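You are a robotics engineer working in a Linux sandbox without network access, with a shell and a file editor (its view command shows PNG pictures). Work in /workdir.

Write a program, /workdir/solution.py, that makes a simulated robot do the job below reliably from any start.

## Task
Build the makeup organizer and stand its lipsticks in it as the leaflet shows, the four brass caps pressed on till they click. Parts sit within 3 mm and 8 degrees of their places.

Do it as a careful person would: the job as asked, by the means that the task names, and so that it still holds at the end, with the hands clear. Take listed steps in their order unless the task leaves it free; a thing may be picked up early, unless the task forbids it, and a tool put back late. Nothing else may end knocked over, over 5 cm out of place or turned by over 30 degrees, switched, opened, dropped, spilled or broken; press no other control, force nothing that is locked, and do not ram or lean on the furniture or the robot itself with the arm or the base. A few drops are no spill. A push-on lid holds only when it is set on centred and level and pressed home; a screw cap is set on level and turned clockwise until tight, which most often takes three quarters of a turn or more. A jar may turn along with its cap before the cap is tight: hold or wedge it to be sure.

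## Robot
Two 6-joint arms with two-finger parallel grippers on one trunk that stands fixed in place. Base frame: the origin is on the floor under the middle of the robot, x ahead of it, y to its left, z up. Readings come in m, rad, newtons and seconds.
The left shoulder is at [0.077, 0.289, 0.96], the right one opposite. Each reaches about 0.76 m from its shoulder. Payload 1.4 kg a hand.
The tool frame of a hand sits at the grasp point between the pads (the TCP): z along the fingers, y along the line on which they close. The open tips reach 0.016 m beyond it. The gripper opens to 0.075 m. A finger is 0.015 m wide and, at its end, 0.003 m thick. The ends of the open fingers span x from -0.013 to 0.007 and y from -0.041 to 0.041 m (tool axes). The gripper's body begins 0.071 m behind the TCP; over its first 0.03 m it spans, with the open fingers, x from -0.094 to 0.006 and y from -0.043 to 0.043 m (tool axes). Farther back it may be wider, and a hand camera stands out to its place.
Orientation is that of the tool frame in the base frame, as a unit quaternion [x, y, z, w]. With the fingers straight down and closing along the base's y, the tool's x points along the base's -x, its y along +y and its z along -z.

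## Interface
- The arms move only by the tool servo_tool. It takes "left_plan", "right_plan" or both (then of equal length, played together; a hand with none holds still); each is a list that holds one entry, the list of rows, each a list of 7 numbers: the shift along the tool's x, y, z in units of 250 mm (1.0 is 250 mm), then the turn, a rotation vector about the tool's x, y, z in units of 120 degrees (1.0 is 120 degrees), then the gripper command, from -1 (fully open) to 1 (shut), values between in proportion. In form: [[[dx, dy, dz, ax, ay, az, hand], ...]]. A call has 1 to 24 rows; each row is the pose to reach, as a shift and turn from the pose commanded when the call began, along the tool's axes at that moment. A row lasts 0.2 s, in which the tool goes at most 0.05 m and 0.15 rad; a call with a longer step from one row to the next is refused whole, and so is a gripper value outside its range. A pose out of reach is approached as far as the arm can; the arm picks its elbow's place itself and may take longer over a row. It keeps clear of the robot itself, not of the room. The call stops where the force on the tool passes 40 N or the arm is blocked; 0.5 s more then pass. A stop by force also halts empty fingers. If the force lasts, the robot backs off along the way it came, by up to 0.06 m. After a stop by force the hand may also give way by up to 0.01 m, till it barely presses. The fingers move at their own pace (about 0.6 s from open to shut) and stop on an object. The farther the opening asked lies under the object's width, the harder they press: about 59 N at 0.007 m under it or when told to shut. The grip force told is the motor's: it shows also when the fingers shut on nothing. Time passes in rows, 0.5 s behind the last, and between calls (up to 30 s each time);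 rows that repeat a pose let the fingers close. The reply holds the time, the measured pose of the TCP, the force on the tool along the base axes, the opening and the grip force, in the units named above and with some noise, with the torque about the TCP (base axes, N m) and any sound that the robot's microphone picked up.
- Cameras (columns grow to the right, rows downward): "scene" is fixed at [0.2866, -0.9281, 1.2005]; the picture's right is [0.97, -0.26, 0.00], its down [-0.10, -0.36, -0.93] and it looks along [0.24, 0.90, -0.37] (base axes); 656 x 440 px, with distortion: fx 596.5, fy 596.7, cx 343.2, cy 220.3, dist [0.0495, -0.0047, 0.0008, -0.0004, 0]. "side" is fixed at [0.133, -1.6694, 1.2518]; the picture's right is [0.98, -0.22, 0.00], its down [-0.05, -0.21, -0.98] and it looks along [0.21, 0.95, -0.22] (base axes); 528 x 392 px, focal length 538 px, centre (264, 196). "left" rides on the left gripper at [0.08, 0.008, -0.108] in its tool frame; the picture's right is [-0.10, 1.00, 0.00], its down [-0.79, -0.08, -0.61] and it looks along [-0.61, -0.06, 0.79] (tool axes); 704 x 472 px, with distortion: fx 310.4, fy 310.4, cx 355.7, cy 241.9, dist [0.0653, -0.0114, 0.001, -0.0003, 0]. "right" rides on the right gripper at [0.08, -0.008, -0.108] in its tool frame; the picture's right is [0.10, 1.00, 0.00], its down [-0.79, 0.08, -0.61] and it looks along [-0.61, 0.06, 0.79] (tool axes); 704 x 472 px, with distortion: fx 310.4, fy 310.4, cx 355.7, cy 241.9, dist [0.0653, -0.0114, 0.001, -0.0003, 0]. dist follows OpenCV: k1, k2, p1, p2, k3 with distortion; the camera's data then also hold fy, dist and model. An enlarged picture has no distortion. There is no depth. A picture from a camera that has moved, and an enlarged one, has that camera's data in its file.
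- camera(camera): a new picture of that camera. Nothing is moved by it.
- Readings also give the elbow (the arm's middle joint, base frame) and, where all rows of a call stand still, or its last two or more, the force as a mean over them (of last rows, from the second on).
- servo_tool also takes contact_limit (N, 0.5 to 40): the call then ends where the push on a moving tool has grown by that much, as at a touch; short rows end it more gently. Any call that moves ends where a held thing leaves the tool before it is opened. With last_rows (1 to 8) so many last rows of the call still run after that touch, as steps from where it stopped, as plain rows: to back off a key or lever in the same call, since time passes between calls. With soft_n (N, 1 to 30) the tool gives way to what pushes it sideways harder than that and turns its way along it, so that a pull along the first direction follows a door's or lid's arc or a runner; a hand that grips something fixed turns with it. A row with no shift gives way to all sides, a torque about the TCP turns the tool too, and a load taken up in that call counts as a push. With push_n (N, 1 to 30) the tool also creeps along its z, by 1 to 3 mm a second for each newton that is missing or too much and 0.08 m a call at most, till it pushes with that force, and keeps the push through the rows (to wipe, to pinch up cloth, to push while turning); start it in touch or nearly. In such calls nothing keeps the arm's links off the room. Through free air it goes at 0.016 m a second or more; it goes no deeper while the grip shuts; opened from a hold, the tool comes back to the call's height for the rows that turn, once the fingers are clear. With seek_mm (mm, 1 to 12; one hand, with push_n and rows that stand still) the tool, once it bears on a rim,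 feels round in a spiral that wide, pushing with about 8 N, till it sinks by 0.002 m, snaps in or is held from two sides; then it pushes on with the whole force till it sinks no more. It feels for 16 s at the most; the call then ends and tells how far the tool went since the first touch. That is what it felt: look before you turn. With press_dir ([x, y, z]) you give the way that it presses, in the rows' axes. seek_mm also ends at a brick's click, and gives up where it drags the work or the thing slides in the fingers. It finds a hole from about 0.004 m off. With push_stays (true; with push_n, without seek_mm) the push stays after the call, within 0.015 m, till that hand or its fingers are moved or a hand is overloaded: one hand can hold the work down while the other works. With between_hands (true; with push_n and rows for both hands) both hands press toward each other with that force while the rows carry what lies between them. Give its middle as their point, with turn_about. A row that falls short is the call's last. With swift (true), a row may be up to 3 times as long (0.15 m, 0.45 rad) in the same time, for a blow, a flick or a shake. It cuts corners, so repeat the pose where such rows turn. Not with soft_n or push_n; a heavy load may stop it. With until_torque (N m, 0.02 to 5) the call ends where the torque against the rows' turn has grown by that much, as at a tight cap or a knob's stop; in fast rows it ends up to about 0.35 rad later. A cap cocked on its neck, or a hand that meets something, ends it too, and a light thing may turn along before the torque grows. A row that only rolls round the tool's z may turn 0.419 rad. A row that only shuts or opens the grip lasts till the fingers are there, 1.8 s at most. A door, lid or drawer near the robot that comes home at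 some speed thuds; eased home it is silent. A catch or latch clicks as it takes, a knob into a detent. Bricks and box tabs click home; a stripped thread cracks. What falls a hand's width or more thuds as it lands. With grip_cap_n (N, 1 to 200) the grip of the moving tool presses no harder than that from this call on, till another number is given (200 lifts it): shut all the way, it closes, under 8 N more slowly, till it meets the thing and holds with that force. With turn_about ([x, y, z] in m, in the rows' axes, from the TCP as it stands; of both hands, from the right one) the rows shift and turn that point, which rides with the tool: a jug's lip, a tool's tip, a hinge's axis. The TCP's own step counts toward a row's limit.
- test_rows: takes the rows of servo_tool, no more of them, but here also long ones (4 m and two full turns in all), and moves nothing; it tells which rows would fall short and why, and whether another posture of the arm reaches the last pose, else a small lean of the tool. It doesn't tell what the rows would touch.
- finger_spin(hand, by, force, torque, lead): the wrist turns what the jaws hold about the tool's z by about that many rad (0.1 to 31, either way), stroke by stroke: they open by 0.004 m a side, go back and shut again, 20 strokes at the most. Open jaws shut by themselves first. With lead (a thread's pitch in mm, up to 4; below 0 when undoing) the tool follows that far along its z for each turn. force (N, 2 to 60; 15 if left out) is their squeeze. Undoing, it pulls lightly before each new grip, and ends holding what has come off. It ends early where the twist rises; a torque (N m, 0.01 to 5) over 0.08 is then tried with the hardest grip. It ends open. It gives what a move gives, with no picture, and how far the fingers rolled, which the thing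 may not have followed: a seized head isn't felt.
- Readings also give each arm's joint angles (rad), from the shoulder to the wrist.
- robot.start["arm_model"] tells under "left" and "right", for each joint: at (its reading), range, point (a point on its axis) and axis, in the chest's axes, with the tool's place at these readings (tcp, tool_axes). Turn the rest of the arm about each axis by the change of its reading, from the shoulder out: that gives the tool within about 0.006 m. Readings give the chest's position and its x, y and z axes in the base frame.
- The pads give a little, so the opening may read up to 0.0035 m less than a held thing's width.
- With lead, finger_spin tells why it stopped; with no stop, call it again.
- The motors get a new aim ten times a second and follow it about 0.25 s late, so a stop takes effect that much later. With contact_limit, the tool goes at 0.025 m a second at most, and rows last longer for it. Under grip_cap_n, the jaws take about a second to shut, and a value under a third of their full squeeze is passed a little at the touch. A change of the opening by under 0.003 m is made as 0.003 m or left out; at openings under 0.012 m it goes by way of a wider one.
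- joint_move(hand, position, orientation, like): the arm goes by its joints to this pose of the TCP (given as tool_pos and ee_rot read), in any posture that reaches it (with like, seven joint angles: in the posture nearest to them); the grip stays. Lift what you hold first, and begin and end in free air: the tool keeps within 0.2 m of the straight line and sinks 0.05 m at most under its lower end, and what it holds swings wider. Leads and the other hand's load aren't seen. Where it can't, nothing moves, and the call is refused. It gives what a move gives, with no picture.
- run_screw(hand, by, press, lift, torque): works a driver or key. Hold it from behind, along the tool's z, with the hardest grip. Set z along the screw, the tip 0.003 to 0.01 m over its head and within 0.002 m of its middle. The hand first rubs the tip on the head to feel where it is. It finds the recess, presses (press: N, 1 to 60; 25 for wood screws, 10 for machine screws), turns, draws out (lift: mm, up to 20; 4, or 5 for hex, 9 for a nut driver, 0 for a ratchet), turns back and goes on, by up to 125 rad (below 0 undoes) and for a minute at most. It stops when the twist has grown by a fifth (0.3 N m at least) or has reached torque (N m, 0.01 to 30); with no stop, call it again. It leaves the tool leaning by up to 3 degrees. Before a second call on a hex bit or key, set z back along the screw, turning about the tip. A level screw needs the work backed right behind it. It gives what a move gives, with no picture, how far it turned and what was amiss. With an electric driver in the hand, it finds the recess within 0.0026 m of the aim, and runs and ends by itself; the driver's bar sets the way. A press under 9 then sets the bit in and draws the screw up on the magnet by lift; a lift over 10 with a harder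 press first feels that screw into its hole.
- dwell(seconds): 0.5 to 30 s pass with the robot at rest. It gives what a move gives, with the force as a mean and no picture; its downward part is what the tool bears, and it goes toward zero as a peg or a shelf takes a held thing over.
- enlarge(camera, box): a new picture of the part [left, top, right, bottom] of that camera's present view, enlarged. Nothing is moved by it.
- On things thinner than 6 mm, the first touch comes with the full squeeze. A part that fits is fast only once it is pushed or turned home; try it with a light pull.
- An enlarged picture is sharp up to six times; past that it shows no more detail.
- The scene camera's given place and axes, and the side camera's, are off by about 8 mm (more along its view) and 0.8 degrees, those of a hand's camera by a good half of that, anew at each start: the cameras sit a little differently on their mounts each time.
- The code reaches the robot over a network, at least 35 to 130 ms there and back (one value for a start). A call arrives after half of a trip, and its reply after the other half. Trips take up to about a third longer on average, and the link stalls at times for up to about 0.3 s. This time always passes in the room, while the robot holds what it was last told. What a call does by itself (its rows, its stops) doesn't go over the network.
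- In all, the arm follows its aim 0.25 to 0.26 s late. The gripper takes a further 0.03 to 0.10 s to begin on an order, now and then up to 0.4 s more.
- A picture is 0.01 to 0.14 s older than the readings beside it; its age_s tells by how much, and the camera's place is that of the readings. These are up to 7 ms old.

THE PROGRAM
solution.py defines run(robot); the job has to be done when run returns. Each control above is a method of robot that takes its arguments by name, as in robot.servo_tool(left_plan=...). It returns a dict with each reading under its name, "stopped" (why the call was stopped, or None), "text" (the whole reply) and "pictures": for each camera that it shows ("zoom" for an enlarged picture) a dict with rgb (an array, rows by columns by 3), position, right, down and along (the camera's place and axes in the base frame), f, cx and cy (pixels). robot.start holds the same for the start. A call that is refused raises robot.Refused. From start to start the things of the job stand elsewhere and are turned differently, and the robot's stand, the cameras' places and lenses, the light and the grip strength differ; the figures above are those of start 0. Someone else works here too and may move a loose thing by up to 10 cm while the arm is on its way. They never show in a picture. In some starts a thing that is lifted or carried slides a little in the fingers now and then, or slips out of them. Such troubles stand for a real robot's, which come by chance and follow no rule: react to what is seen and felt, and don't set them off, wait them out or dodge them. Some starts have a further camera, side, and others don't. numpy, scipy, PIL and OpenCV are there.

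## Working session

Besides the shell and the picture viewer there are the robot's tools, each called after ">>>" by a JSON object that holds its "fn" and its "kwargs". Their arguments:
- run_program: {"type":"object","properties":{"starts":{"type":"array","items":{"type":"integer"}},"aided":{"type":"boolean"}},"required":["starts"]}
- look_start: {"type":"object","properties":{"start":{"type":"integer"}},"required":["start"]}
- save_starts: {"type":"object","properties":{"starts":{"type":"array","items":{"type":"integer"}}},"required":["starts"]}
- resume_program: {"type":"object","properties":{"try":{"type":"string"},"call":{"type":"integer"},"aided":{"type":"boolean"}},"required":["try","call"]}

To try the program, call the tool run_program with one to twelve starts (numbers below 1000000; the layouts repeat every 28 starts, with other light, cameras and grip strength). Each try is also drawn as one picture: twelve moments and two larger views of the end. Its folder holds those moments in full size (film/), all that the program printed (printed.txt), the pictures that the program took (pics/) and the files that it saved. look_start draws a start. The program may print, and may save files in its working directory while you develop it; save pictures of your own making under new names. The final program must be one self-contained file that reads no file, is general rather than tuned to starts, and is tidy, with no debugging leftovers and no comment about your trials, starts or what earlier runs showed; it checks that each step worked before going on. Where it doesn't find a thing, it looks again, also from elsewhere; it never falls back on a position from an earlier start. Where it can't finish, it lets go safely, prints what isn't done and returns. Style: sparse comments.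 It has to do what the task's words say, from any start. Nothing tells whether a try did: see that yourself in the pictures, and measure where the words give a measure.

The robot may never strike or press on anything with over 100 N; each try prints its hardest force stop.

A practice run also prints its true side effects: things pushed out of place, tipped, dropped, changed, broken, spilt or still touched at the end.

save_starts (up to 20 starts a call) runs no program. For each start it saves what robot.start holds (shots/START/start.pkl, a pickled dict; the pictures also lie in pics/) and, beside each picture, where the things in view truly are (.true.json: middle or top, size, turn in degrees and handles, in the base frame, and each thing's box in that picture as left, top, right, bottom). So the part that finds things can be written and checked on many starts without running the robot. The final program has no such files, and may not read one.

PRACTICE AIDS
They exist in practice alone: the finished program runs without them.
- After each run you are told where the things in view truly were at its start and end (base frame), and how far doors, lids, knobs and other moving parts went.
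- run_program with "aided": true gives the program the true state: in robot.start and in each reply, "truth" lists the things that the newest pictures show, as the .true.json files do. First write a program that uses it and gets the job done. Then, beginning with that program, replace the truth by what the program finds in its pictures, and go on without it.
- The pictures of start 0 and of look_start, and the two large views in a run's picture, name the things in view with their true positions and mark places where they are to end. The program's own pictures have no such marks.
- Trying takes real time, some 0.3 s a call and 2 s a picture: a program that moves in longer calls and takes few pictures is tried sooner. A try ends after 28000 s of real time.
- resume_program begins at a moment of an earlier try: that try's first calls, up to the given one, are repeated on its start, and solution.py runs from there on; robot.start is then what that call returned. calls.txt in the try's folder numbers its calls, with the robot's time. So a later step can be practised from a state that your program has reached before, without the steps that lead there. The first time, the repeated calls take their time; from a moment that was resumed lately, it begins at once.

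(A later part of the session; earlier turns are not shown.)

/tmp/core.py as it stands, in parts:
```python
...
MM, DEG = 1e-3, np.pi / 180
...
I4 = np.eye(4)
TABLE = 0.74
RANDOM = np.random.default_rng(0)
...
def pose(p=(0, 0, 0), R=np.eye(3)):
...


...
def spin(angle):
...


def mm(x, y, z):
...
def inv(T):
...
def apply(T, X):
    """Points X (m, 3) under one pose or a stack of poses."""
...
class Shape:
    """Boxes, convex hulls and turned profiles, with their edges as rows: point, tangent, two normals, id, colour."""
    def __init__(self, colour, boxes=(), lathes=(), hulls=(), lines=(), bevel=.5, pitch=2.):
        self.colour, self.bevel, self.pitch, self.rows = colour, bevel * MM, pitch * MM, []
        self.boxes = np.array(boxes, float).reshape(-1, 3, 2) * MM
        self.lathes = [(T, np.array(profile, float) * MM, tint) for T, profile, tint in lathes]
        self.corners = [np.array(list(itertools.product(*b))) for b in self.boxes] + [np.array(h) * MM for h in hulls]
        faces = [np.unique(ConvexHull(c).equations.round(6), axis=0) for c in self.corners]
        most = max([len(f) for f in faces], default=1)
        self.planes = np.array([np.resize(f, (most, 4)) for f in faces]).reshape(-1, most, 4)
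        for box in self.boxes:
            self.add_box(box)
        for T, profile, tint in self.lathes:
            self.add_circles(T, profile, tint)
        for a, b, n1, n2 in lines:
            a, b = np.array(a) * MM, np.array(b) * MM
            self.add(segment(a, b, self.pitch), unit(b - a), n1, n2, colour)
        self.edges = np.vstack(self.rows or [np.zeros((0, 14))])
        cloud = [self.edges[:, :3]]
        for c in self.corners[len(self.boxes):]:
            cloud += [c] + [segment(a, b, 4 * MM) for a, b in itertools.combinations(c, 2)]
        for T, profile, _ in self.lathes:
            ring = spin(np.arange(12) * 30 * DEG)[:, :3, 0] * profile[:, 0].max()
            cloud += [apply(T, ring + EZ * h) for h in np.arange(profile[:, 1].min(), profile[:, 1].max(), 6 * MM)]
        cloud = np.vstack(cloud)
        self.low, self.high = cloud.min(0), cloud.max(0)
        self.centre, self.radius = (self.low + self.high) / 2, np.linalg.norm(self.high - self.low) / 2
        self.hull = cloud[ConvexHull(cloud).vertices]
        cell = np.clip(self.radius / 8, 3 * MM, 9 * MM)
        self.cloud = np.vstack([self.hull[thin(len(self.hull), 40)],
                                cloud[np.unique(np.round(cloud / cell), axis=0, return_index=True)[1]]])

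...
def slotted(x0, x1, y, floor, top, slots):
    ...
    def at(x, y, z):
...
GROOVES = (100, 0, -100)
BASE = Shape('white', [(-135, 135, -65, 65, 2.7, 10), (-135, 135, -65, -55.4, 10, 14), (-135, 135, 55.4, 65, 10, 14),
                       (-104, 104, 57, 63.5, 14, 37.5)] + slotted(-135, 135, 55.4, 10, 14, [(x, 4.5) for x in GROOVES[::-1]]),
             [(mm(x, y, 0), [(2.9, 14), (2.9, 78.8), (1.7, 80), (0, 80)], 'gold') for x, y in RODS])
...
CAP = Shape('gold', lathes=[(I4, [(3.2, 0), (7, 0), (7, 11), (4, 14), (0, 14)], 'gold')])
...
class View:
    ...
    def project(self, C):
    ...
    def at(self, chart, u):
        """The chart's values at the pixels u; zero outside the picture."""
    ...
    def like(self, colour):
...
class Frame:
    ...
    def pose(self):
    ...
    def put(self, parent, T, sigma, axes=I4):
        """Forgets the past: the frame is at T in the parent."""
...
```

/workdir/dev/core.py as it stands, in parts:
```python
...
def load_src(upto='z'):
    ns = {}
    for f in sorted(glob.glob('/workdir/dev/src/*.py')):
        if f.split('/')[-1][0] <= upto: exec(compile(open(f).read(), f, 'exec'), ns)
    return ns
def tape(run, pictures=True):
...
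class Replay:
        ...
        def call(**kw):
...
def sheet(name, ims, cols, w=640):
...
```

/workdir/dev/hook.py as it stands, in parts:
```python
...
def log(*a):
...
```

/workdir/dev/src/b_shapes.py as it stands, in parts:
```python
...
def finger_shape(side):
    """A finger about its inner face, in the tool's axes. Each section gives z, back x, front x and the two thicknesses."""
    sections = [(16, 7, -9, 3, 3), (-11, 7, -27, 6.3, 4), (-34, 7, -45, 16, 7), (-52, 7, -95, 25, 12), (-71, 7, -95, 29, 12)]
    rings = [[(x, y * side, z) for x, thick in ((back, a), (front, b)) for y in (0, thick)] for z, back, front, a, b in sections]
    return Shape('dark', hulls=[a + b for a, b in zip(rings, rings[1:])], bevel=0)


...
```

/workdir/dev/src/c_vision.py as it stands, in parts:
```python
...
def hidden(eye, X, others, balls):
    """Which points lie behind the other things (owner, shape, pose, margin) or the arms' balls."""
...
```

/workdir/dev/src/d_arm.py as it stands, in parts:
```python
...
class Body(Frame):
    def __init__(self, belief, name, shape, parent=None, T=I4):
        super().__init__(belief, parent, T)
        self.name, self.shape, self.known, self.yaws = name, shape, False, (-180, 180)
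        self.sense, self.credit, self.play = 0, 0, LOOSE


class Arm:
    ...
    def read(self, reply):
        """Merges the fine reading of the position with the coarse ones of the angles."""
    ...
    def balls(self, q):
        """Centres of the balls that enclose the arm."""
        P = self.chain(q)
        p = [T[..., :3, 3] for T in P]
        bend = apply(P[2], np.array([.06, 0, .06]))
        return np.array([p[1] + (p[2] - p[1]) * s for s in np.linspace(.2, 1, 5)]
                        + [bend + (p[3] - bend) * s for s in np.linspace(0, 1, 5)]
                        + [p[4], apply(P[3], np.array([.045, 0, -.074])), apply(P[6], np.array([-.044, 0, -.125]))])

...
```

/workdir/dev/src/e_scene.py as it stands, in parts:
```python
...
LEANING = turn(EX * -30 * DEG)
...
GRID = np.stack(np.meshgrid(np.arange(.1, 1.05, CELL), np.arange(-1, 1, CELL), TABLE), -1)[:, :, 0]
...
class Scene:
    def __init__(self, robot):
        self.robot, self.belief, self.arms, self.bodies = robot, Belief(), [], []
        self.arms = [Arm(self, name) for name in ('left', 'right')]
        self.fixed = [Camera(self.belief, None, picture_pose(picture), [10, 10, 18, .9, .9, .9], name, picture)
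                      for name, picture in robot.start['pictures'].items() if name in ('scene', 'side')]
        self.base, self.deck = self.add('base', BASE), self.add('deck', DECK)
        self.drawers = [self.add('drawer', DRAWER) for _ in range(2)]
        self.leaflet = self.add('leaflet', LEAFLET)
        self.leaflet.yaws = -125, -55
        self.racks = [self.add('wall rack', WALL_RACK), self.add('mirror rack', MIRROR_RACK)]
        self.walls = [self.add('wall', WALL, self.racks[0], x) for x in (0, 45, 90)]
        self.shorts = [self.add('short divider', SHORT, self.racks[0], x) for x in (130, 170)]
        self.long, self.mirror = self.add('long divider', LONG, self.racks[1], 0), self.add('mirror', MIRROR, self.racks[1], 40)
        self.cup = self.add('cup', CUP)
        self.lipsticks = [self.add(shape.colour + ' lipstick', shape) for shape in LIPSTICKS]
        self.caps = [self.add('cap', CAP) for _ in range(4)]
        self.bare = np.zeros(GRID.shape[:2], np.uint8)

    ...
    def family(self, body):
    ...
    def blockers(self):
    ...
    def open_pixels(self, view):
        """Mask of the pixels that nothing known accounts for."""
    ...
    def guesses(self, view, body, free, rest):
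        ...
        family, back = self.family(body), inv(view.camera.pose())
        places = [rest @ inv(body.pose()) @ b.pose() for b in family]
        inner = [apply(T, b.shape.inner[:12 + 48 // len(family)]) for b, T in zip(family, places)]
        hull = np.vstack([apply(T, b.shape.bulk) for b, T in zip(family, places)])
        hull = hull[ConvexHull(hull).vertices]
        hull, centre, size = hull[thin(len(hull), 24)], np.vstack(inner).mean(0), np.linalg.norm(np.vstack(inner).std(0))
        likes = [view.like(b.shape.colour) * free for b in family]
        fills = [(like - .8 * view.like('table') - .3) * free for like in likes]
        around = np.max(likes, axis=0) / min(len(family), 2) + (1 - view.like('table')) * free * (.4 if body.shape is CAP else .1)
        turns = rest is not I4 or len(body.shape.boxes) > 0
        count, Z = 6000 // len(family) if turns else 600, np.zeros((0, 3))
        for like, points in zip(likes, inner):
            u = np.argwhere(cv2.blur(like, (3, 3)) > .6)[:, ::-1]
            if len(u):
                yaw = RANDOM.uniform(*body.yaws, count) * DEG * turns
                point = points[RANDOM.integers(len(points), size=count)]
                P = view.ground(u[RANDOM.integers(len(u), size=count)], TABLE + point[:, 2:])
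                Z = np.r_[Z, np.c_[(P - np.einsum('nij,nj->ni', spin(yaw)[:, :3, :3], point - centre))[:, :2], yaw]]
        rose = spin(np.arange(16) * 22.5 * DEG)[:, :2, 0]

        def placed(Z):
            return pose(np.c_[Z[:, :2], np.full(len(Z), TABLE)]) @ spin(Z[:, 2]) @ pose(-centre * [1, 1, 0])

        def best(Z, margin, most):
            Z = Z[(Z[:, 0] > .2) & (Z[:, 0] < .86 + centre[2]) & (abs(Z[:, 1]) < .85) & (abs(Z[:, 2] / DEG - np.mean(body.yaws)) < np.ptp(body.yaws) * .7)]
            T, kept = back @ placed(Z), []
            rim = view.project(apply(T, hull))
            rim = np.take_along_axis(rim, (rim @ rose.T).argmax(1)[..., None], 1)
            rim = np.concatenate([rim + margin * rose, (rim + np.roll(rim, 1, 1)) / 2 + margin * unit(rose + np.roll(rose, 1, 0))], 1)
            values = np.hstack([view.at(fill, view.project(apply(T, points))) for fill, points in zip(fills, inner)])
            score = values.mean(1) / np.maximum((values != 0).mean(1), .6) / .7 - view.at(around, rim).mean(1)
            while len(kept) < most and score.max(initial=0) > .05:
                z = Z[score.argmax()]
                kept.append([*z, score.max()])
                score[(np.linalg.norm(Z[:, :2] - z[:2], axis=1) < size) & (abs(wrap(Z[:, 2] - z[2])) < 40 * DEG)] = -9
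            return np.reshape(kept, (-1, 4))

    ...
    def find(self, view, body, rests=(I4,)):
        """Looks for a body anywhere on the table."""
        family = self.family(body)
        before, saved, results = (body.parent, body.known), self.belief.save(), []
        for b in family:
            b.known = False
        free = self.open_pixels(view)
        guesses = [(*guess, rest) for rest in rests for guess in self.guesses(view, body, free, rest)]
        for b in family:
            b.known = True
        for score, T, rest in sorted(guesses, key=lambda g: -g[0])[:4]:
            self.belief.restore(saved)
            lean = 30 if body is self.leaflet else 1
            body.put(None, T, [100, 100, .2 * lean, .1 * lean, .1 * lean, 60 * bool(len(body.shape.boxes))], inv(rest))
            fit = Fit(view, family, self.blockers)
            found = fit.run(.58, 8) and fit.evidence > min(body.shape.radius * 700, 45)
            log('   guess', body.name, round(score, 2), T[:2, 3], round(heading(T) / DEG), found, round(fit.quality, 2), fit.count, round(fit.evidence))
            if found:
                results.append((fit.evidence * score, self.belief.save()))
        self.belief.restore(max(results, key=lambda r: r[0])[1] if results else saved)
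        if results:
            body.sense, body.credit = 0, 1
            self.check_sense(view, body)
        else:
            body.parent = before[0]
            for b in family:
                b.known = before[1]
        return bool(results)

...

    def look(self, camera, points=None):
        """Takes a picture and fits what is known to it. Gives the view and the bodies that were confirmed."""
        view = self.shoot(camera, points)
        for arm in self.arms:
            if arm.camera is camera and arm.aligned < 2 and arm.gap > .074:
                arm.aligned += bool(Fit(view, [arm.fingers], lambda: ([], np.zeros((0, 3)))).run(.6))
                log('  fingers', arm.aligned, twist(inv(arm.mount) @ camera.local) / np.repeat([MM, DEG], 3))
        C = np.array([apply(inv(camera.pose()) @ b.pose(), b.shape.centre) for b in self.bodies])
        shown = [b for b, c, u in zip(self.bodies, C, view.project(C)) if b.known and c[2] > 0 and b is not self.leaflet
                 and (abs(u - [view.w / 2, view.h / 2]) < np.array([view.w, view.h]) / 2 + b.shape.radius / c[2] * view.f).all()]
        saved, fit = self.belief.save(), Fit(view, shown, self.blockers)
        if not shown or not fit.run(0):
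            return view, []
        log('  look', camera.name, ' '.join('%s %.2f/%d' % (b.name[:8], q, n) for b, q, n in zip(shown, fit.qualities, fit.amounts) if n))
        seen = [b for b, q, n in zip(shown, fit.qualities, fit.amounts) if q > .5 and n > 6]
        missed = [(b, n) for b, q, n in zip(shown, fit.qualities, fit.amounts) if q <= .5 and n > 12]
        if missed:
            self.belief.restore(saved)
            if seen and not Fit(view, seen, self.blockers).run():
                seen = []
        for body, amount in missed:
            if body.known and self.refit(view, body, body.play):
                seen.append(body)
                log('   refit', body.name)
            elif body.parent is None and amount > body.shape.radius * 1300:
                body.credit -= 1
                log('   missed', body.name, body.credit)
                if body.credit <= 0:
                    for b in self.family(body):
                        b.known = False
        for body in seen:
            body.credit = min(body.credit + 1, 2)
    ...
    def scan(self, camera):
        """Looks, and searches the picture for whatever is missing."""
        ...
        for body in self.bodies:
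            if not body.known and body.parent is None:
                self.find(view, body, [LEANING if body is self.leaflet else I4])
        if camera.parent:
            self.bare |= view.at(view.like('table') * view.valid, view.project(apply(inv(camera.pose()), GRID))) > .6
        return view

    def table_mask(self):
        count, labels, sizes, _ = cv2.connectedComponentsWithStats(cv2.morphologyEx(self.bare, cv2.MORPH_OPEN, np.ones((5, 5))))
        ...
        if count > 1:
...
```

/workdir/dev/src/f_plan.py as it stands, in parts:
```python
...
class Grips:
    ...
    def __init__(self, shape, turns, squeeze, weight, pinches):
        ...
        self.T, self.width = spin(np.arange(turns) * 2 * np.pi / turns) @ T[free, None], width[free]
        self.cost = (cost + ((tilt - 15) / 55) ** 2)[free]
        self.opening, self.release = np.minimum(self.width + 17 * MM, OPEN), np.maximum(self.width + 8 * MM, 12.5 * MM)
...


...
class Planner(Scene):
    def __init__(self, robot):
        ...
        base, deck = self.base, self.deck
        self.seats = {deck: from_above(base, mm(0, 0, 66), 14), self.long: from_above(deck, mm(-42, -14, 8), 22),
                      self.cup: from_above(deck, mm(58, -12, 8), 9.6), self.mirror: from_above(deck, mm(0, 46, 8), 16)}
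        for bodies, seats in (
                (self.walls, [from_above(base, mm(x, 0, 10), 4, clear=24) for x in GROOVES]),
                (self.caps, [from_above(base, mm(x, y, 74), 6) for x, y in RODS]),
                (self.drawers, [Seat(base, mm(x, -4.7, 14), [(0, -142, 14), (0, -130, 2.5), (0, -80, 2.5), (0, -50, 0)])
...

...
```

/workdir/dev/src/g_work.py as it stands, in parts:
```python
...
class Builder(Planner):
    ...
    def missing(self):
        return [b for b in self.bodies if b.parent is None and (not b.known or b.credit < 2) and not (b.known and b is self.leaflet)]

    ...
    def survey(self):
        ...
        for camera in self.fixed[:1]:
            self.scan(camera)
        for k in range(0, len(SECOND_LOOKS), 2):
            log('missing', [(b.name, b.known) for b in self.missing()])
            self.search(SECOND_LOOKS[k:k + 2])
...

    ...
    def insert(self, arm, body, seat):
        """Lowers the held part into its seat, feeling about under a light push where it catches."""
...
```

View /tmp/m.png

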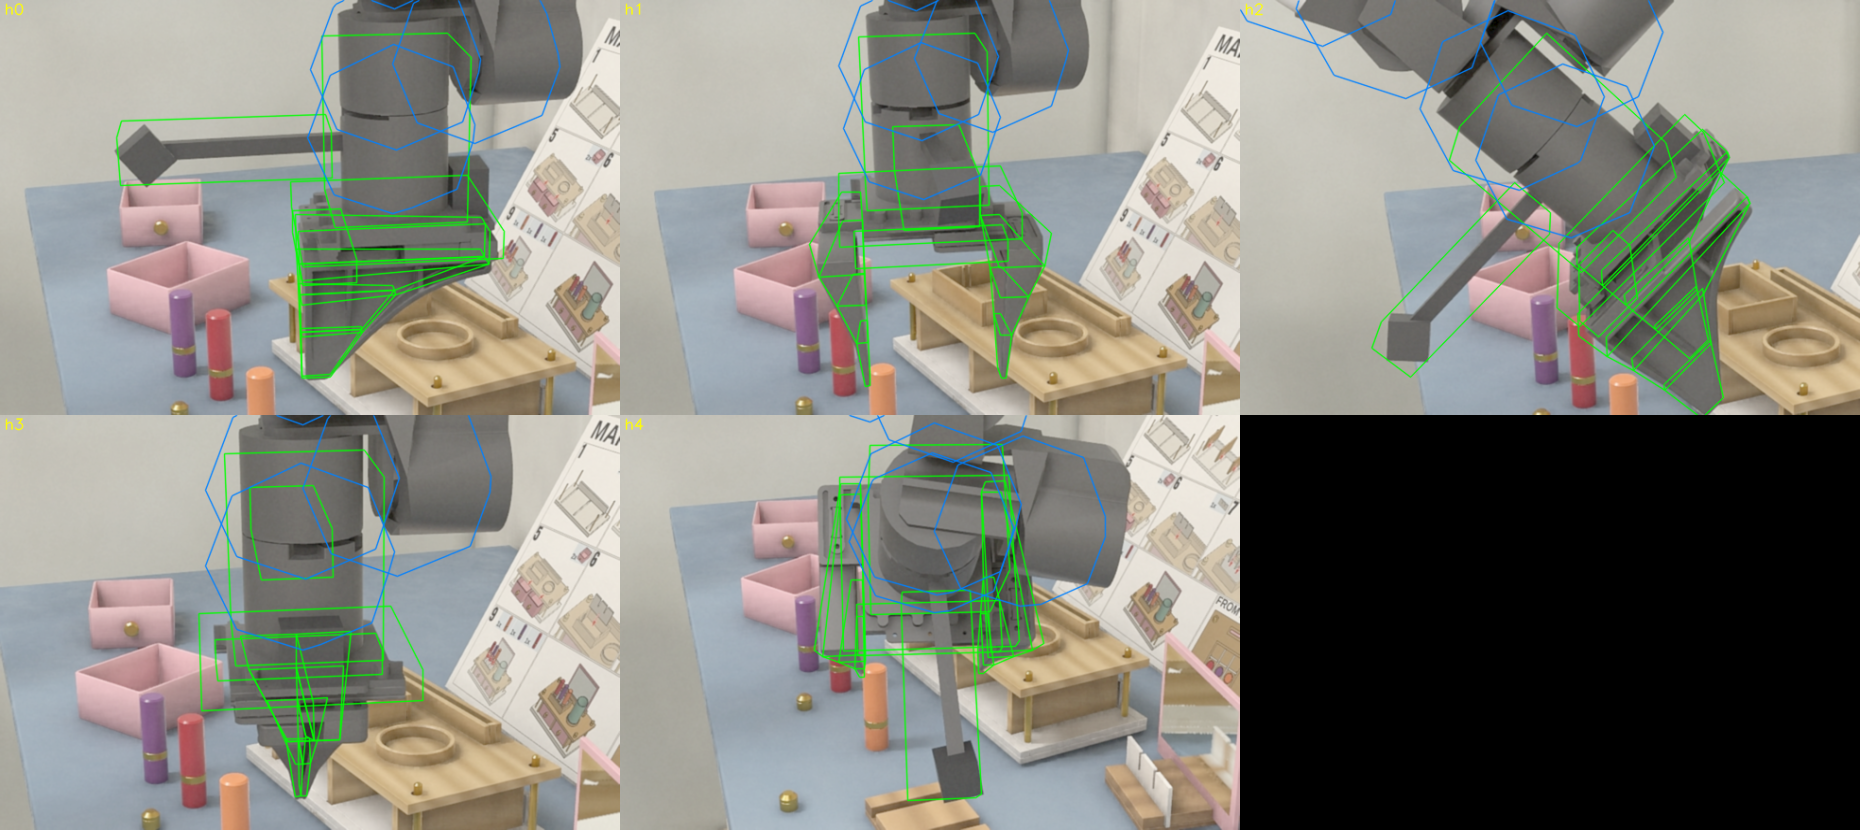

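```bash
cd /workdir; cat > dev/ed.py <<'E'
def sub(f,a,b,n=1):
    p=[x for x in __import__('glob').glob('/workdir/dev/src/*.py') if x.split('/')[-1].startswith(f)][0]
    s=open(p).read(); assert a in s,(f,a); open(p,'w').write(s.replace(a,b) if n==0 else s.replace(a,b,n))
def cut(f,a,b,new):
    p=[x for x in __import__('glob').glob('/workdir/dev/src/*.py') if x.split('/')[-1].startswith(f)][0]
    s=open(p).read(); i=s.index(a); j=s.index(b,i+1) if b else len(s); open(p,'w').write(s[:i]+new+s[j:])
E
PYTHONPATH=dev python - <<'E'
from ed import *
sub('b',"(-52, 7, -95, 25, 12), (-71, 7, -95, 29, 12)","(-50, 7, -95, 25, 27), (-71, 7, -95, 29, 29)")
sub('b',"(-34, 7, -45, 16, 7)","(-34, 7, -47, 16, 10)")
cut('b',"PALM = ","LIPSTICKS","""PALM = Shape('dark', bevel=0, hulls=[list(itertools.product(*box)) for box in (
    ((-94, 8), (-50, 50), (-84, -69)), ((-20, 8), (-42, 42), (-69, -56)), ((-78, -10), (-34, 34), (-170, -84)),
    ((-92, -70), (-22, 22), (-108, -84)), ((-10, 80), (-14, 14), (-124, -112)))]
    + [[(x, y, z) for x, z in ((70, -115), (90, -100), (105, -120), (85, -135)) for y in (-21, 21)]])
""")
sub('b',"""[(-135, 135, -65, 65, 2.7, 10), (-135, 135, -65, -55.4, 10, 14), (-135, 135, 55.4, 65, 10, 14),""","""[(-135, 135, -65, 65, 2.7, 8), (-135, 135, -65, -55.4, 8, 14), (-135, 135, 55.4, 65, 8, 14),""")
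sub('b',"slotted(-135, 135, 55.4, 10, 14,","slotted(-135, 135, 55.4, 8, 14,")
sub('b',"""for a, b in itertools.combinations(c, 2)]""","""for a, b in itertools.combinations(c, 2)
                            if (abs(np.c_[[a, b], [1, 1]] @ planes.T).max(0) < 1e-5).sum() > 1]""")
sub('b',"for c in self.corners[len(self.boxes):]:","for c, planes in list(zip(self.corners, faces))[len(self.boxes):]:")
sub('d',"np.array([.045, 0, -.074])","np.array([.055, 0, -.074])")
sub('f',"mm(0, 0, 66), 14)","mm(0, 0, 64), 16)")
sub('f',"mm(x, 0, 10), 4, clear=24)","mm(x, 0, 8), 6, clear=24)")
sub('f',"mm(x, y, 74), 6)","mm(x, y, 72), 8)")
sub('f',"((tilt - 15) / 55) ** 2","((tilt - 12) / 42) ** 2")
# leaflet
sub('e',"""        self.leaflet.yaws = -125, -55
""","")
sub('d',"self.name, self.shape, self.known, self.yaws = name, shape, False, (-180, 180)","self.name, self.shape, self.known = name, shape, False")
sub('e',"RANDOM.uniform(*body.yaws, count) * DEG * turns","RANDOM.uniform(-np.pi, np.pi, count) * turns")
sub('e'," & (abs(Z[:, 1]) < .85) & (abs(Z[:, 2] / DEG - np.mean(body.yaws)) < np.ptp(body.yaws) * .7)]"," & (abs(Z[:, 1]) < .85)]")
sub('e',"(Z[:, 0] < .86 + centre[2])","(Z[:, 0] < .9)")
sub('e',"(.4 if body.shape is CAP else .1)","(.8 if body.shape is CAP else .1)")
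sub('e',"""            lean = 30 if body is self.leaflet else 1
            body.put(None, T, [100, 100, .2 * lean, .1 * lean, .1 * lean, 60 * bool(len(body.shape.boxes))], inv(rest))""","""            body.put(None, T, [100, 100, .2, .1, .1, 60 * bool(len(body.shape.boxes))], inv(rest))""")
sub('e',"""            if not body.known and body.parent is None:
                self.find(view, body, [LEANING if body is self.leaflet else I4])
        if camera.parent:
""","""            if not body.known and body.parent is None and body is not self.leaflet:
                self.find(view, body)
        if not self.leaflet.known:
            self.glimpses.append((camera, inv(camera.pose()), self.open_pixels(view) * (view.like('paper') - view.like('table') - .15)))
        if camera.parent:
""")
sub('e',"        self.bare = np.zeros(GRID.shape[:2], np.uint8)","        self.bare, self.glimpses = np.zeros(GRID.shape[:2], np.uint8), []")
sub('e',"    def table_mask(self):",'''    def find_leaflet(self):
        """The pose at which the leaflet covers its print, and no more, in all pictures so far."""
        x, z = (a.ravel() for a in np.meshgrid(np.linspace(-.22, .22, 12), np.linspace(-.02, .3, 9)))
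        points, inside = apply(LEANING, np.c_[x, 0 * x, z]), (abs(x) < .2) & (z > 0)
        points[:, 2] = points[:, 2].clip(0)
        Z = RANDOM.uniform([.55, -.35, -130 * DEG], [.92, .5, -50 * DEG], (3000, 3))
        for size in (.03, .015, .006, 0):
            T = pose(np.c_[Z[:, :2], np.full(len(Z), TABLE + .005)]) @ spin(Z[:, 2])
            score = sum(camera.plain.at(chart, camera.plain.project(apply(back @ T, points))) @ (2. * inside - 1)
                        for camera, back, chart in self.glimpses)
            best = np.argsort(-score)[:12]
            Z = np.vstack([Z[best], (Z[best] + RANDOM.normal(size=(50, 12, 3)) * size * [1, 1, 4]).reshape(-1, 3)])
        self.leaflet.put(None, T[best[0]] @ LEANING, 0)
        self.leaflet.known = True
        log('leaflet', Z[0], score.max())

    def table_mask(self):''')
sub('g',"""            self.scan(camera)
""","""            self.scan(camera)
        self.find_leaflet()
""")
sub('g',"(not b.known or b.credit < 2) and not (b.known and b is self.leaflet)]","(not b.known or b.credit < 2) and b is not self.leaflet]")
E
cat > /tmp/t2.py <<'E'
import sys,time; sys.path.insert(0,'/workdir/dev')
from core import *
ns=load_src(); globals().update(ns); verbose='-v' in sys.argv
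ns['log']=lambda *a: (verbose or a[0]=='leaflet') and print(*a)
ims=[]
for run in [x for x in sys.argv[1:] if 'start' in x]:
    R=Replay(run); S=Builder(R); t0=time.time(); views=[]
    while R.k+1<len(R.tape):
        n,kw,r=R.tape[R.k+1]
        if n!='camera': S.call(n); continue
        cam={c.name:c for c in [a.camera for a in S.arms]+S.fixed}[kw['camera']]
        view=S.scan(cam); views.append((view,inv(cam.pose())))
        if cam.name=='scene': break
    S.find_leaflet(); print(run,[(b.name,b.known) for b in S.missing()],'%.0f s'%(time.time()-t0))
    for view,back in (views[1],views[-1]):
        im=view.image.astype(np.uint8)[...,::-1].copy()
        for b in [S.leaflet]+[c for c in S.caps if c.known]:
            cv2.polylines(im,[cv2.convexHull(view.project(apply(back@b.pose(),b.shape.hull*(1 if b is S.leaflet else 1.6))).astype(np.int32))],True,(0,0,255),2)
        ims.append(im)
sheet(sys.argv[1],ims,4,400)
E
python /tmp/t2.py /tmp/a.png 010_start0 009_start1 009_start4 009_start6 009_start7 & python /tmp/t2.py /tmp/b.png 010_start2 009_start11 009_start12 009_start20 009_start21; wait; python -c "
import cv2,numpy as np; cv2.imwrite('/tmp/m.png',np.vstack([cv2.imread('/tmp/a.png'),cv2.imread('/tmp/b.png')]))"
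```

```text
leaflet [ 0.76  0.03 -1.55] 178.8184728473425
010_start0 [] 23 s
leaflet [ 0.71  0.14 -1.74] 168.89287783950567
009_start1 [('cup', True)] 21 s
leaflet [ 0.76 -0.04 -1.6 ] 211.86356634646654
009_start4 [('cup', False)] 21 s
leaflet [ 0.78 -0.01 -1.51] 203.1085015386343
009_start6 [('cup', False)] 27 s
leaflet [ 0.74  0.09 -1.68] 194.13535717874765
009_start7 [] 18 s
leaflet [ 0.75  0.23 -1.66] 229.74725458025932
010_start2 [('cup', True)] 21 s
leaflet [ 0.61  0.31 -1.55] 246.7436299994588
009_start11 [('cap', True)] 23 s
leaflet [ 0.78  0.02 -1.6 ] 209.39709220826626
009_start12 [('purple lipstick', False)] 21 s
leaflet [ 0.76  0.09 -1.47] 237.41605885326862
009_start20 [] 27 s
leaflet [ 0.7 -0.  -1.5] 245.2244846969843
009_start21 [('cup', False), ('purple lipstick', False), ('cap', False)] 22 s
```

View /tmp/m.png

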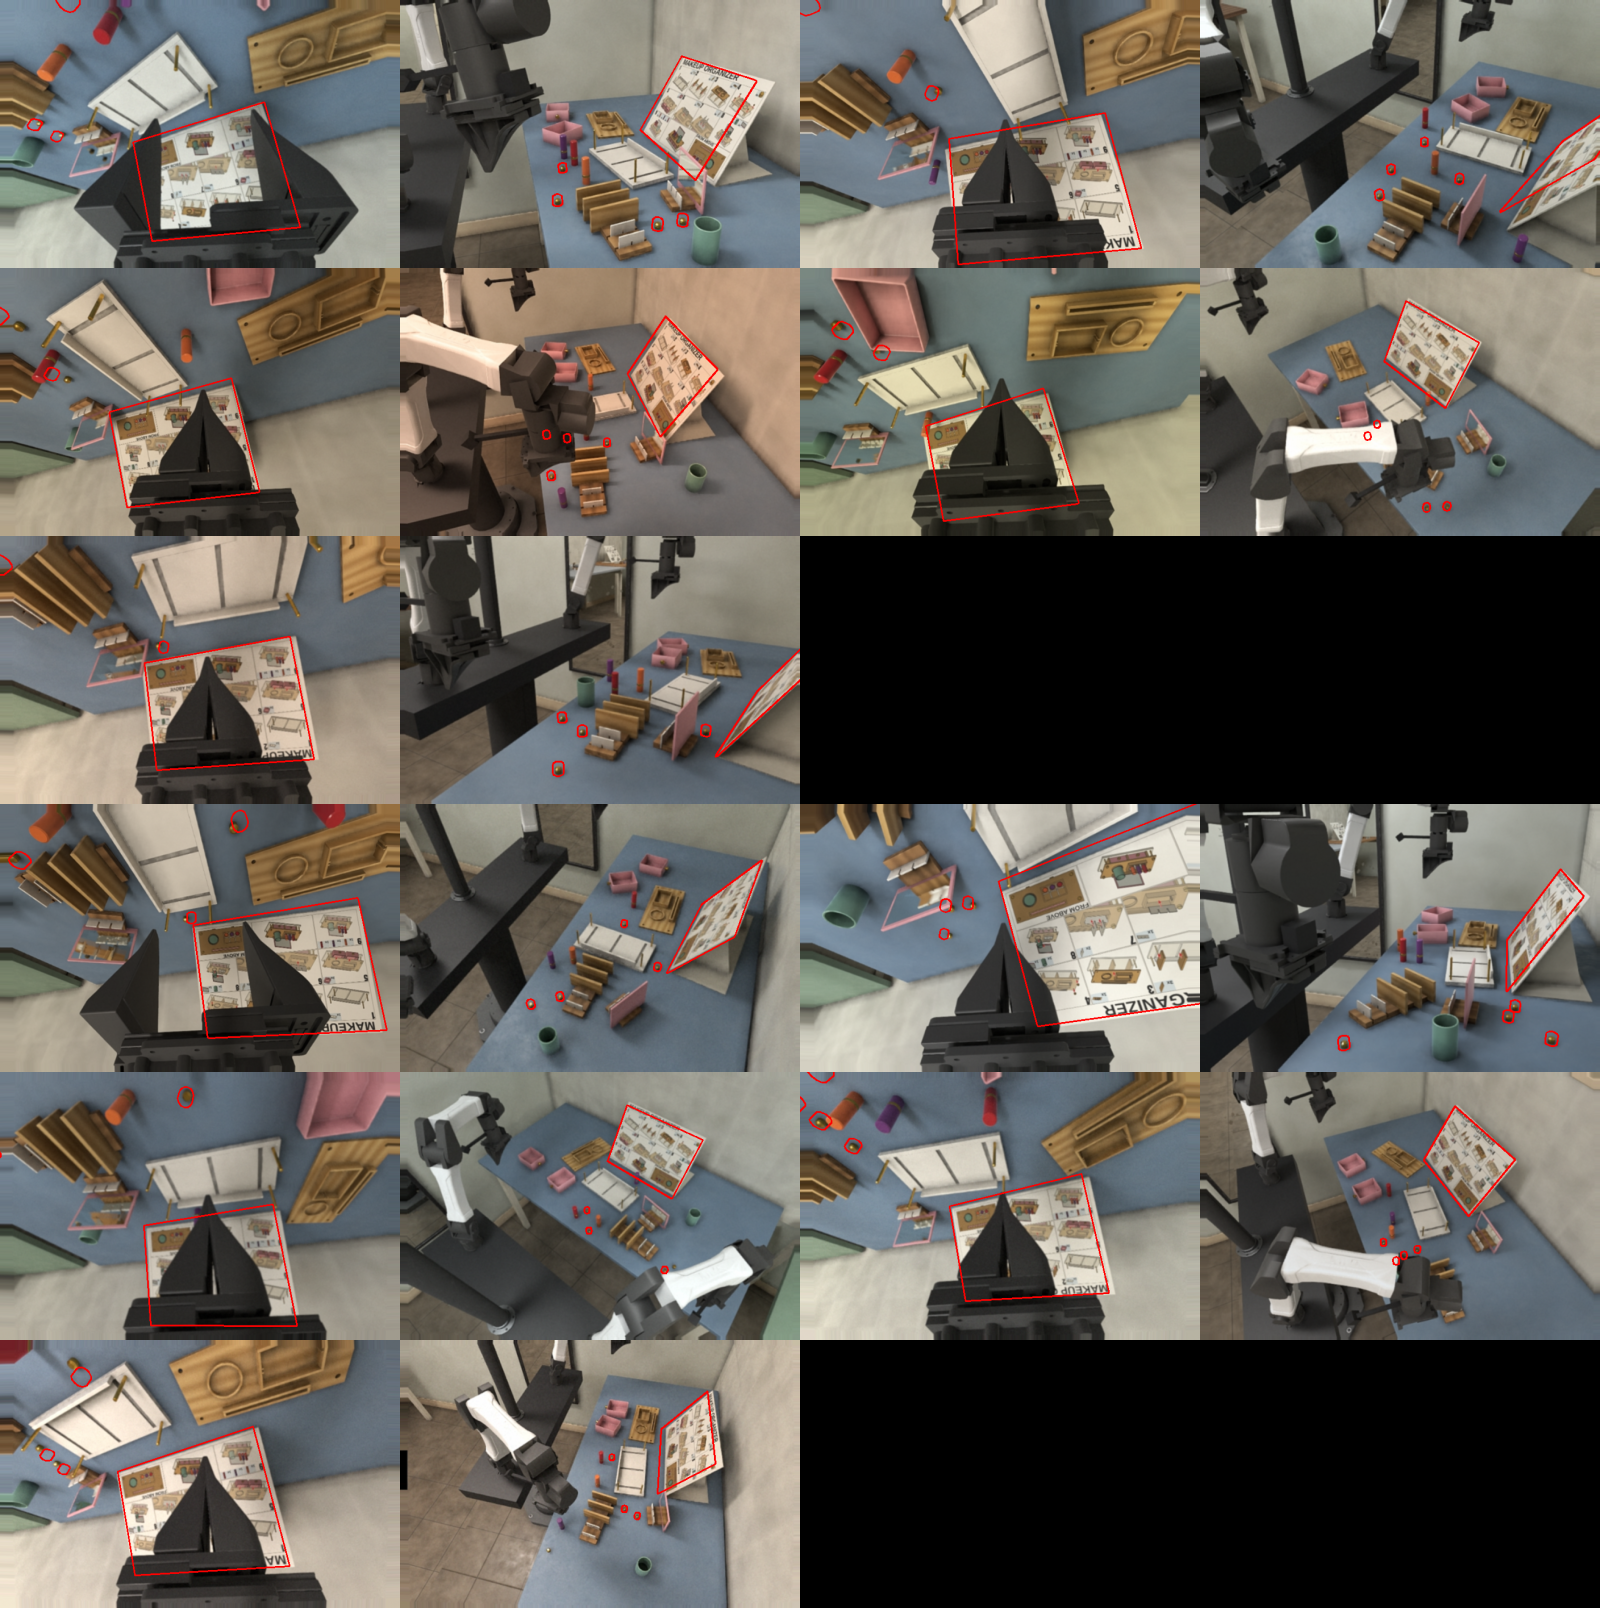

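```bash
cd /workdir; PYTHONPATH=dev python - <<'E'
from ed import *
sub('e',"""np.meshgrid(np.linspace(-.22, .22, 12), np.linspace(-.02, .3, 9)))
        points, inside = apply(LEANING, np.c_[x, 0 * x, z]), (abs(x) < .2) & (z > 0)""","""np.meshgrid(np.outer([1, -1], [.04, .12, .17, .193, .207, .23]), [-.02, -.007, .007, .03, .1, .2, .29, .31]))
        points, inside = apply(LEANING, np.c_[x, 0 * x, z]), (abs(x) < .2) & (z > 0) & (z < .3)""")
E
python /tmp/t2.py /tmp/a.png 009_start4 009_start6 010_start2 -v | grep -i "cup\|leaflet" | sed 's/.*\(cup [0-9.]*\/[0-9]*\).*/\1/' ; grep -h "cup" runs/011_start0/log.txt runs/012_start0/log.txt | sed 's/.*look \([a-z]*\).*\(cup [0-9.]*\/[0-9]*\).*/\1 \2/' | tr '\n' ';'; python - <<'E'
import cv2,numpy as np
ims=[cv2.imread('/workdir/runs/'+f) for f in ('010_start2/o017.jpg','010_start2/o019.jpg','010_start2/o021.jpg','010_start0/o019.jpg')]
cv2.imwrite('/tmp/m.png',np.vstack([np.hstack([cv2.resize(i,(704,472)) for i in ims[k:k+2]]) for k in (0,2)]))
E
```

```text
   guess cup 0.98 [ 0.81 -0.44] 0 False 0.7 89 30
   guess cup 0.99 [ 0.8  -0.45] 0 False 0.75 62 26
   guess cup 0.97 [ 0.8  -0.45] 0 False 0.68 60 20
   guess cup 0.93 [ 0.78 -0.45] 0 False 0.72 76 30
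leaflet [ 0.74 -0.   -1.95] 155.44023616611958
009_start4 [('cup', False)] 12 s
   guess cup 0.98 [ 0.71 -0.55] 0 False 0.7 70 24
   guess cup 0.93 [ 0.69 -0.52] 0 False 0.67 73 25
   guess cup 0.77 [ 0.73 -0.57] 0 False 0.72 68 23
   guess cup 0.71 [ 0.74 -0.6 ] 0 False 0.72 71 25
   guess cup 0.98 [ 0.74 -0.5 ] 0 False 0.79 58 25
   guess cup 0.81 [ 0.73 -0.47] 0 False 0.76 56 24
   guess cup 0.75 [ 0.76 -0.53] 0 False 0.78 58 25
   guess cup 0.83 [ 0.73 -0.49] 0 False 0.69 35 12
   guess cup 0.69 [ 0.76 -0.5 ] 0 False 0.69 35 12
   guess cup 0.93 [ 0.75 -0.5 ] 0 False 0.64 56 15
   guess cup 0.84 [ 0.74 -0.5 ] 0 False 0.61 66 20
leaflet [ 0.79  0.01 -1.52] 175.5785456970334
009_start6 [('cup', False)] 12 s
   guess cup 0.98 [ 0.48 -0.36] 0 False 0.71 92 34
   guess cup 0.9 [ 0.49 -0.35] 0 True 0.7 127 52
cup 0.87/77
cup 0.77/110
cup 0.44/78
   missed cup 1
leaflet [ 0.76  0.22 -1.67] 200.10920917987823
010_start2 [('cup', True)] 12 s
right cup 0.70/102;right cup 0.74/67;right cup 0.77/99;right cup 0.63/141;right cup 0.65/117;right cup 0.63/149;right cup 0.66/124;right cup 0.68/99;right cup 0.64/125;right cup 0.70/98;scene cup 0.76/99;scene cup 0.76/97;right cup 0.62/122;scene cup 0.71/98;right cup 0.48/139;   missed cup 1;scene cup 0.59/100;scene cup 0.67/97;right cup 0.81/20;
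```

View /tmp/m.png

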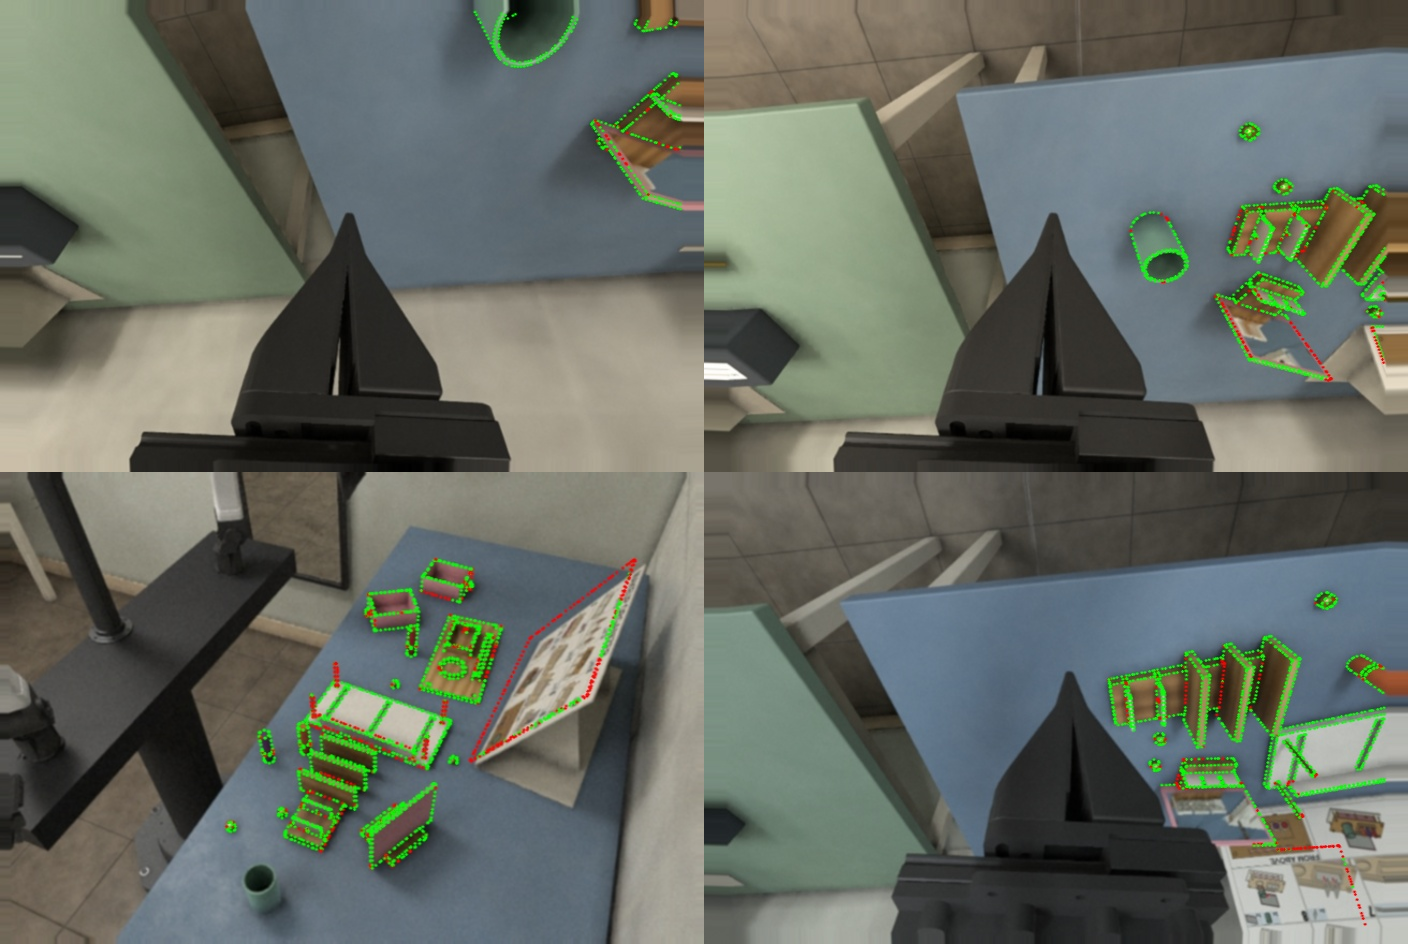

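```bash
cd /workdir; PYTHONPATH=dev python - <<'E'
from ed import *
cut('e',"    def find_leaflet","    def table_mask",'''    def find_leaflet(self):
        """The pose at which the leaflet covers its print, and no more, in all pictures so far."""
        x, z = (a.ravel() for a in np.meshgrid(np.linspace(-.22, .22, 12), np.linspace(-.02, .3, 9)))
        points, inside = apply(LEANING, np.c_[x, 0 * x, z]), (abs(x) < .2) & (z > 0)
        points[:, 2] = points[:, 2].clip(0)
        Z = RANDOM.uniform([.55, -.35, -130 * DEG], [.92, .5, -50 * DEG], (3000, 3))
        for size in (.03, .015, .006, 0):
            T = pose(np.c_[Z[:, :2], np.full(len(Z), TABLE + .005)]) @ spin(Z[:, 2])
            score = sum(view.at(chart, view.project(apply(back @ T, points))) @ (2. * inside - 1)
                        for view, back, chart in self.glimpses)
            best = np.argsort(-score)[:12]
            Z = np.vstack([Z[best], (Z[best] + RANDOM.normal(size=(50, 12, 3)) * size * [1, 1, 4]).reshape(-1, 3)])
        log('leaflet', Z[0], score.max())
        # The outline then settles on the edges between the sheet and whatever is not white.
        Z, points = Z[:1], apply(LEANING, np.c_[x, 0 * x, z].clip([-.2, 0, 0], [.2, 0, .3])[~inside])
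        outward = apply(LEANING, np.c_[np.sign(x) * (abs(x) > .2), 0 * x, -1. * (z < 0)][~inside])
        for size in (.03, .02, .01, .005, .003):
            Z = np.vstack([Z, (Z + RANDOM.normal(size=(600 // len(Z), len(Z), 3)) * size * [.5, 1, 3]).reshape(-1, 3)])
            T = pose(np.c_[Z[:, :2], np.full(len(Z), TABLE + .005)]) @ spin(Z[:, 2])
            score = sum(np.sign(d) * view.at(view.image[..., 0] * (chart != 0), view.project(apply(back @ T, points - outward * d))).sum(1)
                        for view, back, chart in self.glimpses for d in (-.012, -.005, .005, .012))
            Z = Z[np.argsort(-score)[:10]]
        self.leaflet.put(None, T[score.argmax()] @ LEANING, 0)
        self.leaflet.known, self.glimpses = True, []
        log('leaflet', Z[0], score.max())

''')
sub('e',"self.glimpses.append((camera, inv(camera.pose()), self.open","self.glimpses.append((view, inv(camera.pose()), self.open")
sub('e',"fit.evidence > min(body.shape.radius * 700, 45)","fit.evidence > min(body.shape.radius * (700 if len(body.shape.boxes) else 400) + 2, 45)")
sub('e',"elif body.parent is None and amount > body.shape.radius * 1300:","elif body.parent is None and self.gone(view, body):")
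sub('e',"    def look(self",'''    def gone(self, view, body):
        """Whether the table shows where the body should be."""
        X = apply(body.pose(), body.shape.inner[:60])
        others, balls = self.blockers()
        X = X[~hidden(view.camera.pose()[:3, 3], X, [o for o in others if o[0] not in self.family(body)], balls)]
        return view.at(view.like('table') * view.valid, view.project(apply(inv(view.camera.pose()), X))).sum() > 14

    def look(self''')
sub('e',"""        missed = [(b, n) for b, q, n in zip(shown, fit.qualities, fit.amounts) if q <= .5 and n > 12]""","""        missed = [b for b, q, n in zip(shown, fit.qualities, fit.amounts) if q <= .5 and n > 10]""")
sub('e',"for body, amount in missed:","for body in missed:")
E
python /tmp/t2.py /tmp/a.png 010_start0 009_start1 009_start4 009_start6 009_start7 & python /tmp/t2.py /tmp/b.png 010_start2 009_start11 009_start12 009_start20 009_start21; wait; python -c "
import cv2,numpy as np; cv2.imwrite('/tmp/m.png',cv2.resize(np.vstack([cv2.imread('/tmp/a.png'),cv2.imread('/tmp/b.png')]),None,fx=.8,fy=.8,interpolation=cv2.INTER_AREA))"
```

```text
leaflet [ 0.75  0.24 -1.64] 230.38518525660038
leaflet [ 0.76  0.24 -1.67] 10170.313209533691
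010_start2 [] 25 s
leaflet [ 0.64  0.31 -1.54] 226.06390549987555
leaflet [ 0.65  0.31 -1.51] 18407.572143554688
009_start11 [] 21 s
leaflet [ 0.79  0.03 -1.58] 204.54855454713106
leaflet [ 0.81  0.02 -1.61] 12303.79214477539
009_start12 [] 25 s
leaflet [ 0.78  0.08 -1.52] 236.3983747512102
leaflet [ 0.79  0.08 -1.49] 15395.651977539062
009_start20 [] 22 s
leaflet [ 0.69 -0.01 -1.54] 240.86724595725536
leaflet [ 0.71 -0.02 -1.46] 14127.879516601562
009_start21 [('purple lipstick', False)] 19 s
leaflet [ 0.78  0.02 -1.56] 181.99825095385313
leaflet [ 0.79 -0.02 -1.5 ] 9531.545608520508
010_start0 [] 25 s
leaflet [ 0.71  0.15 -1.77] 168.93256832659245
leaflet [ 0.72  0.1  -1.63] 9485.352355957031
009_start1 [] 24 s
leaflet [ 0.77 -0.01 -1.77] 195.18755009770393
leaflet [ 0.78 -0.02 -1.68] 9892.22972869873
009_start4 [] 22 s
leaflet [ 0.79 -0.   -1.54] 199.41912093758583
leaflet [ 0.81 -0.   -1.53] 12789.475708007812
009_start6 [] 29 s
leaflet [ 0.74  0.1  -1.69] 185.3680640682578
leaflet [ 0.74  0.07 -1.67] 11079.362426757812
009_start7 [] 15 s
```

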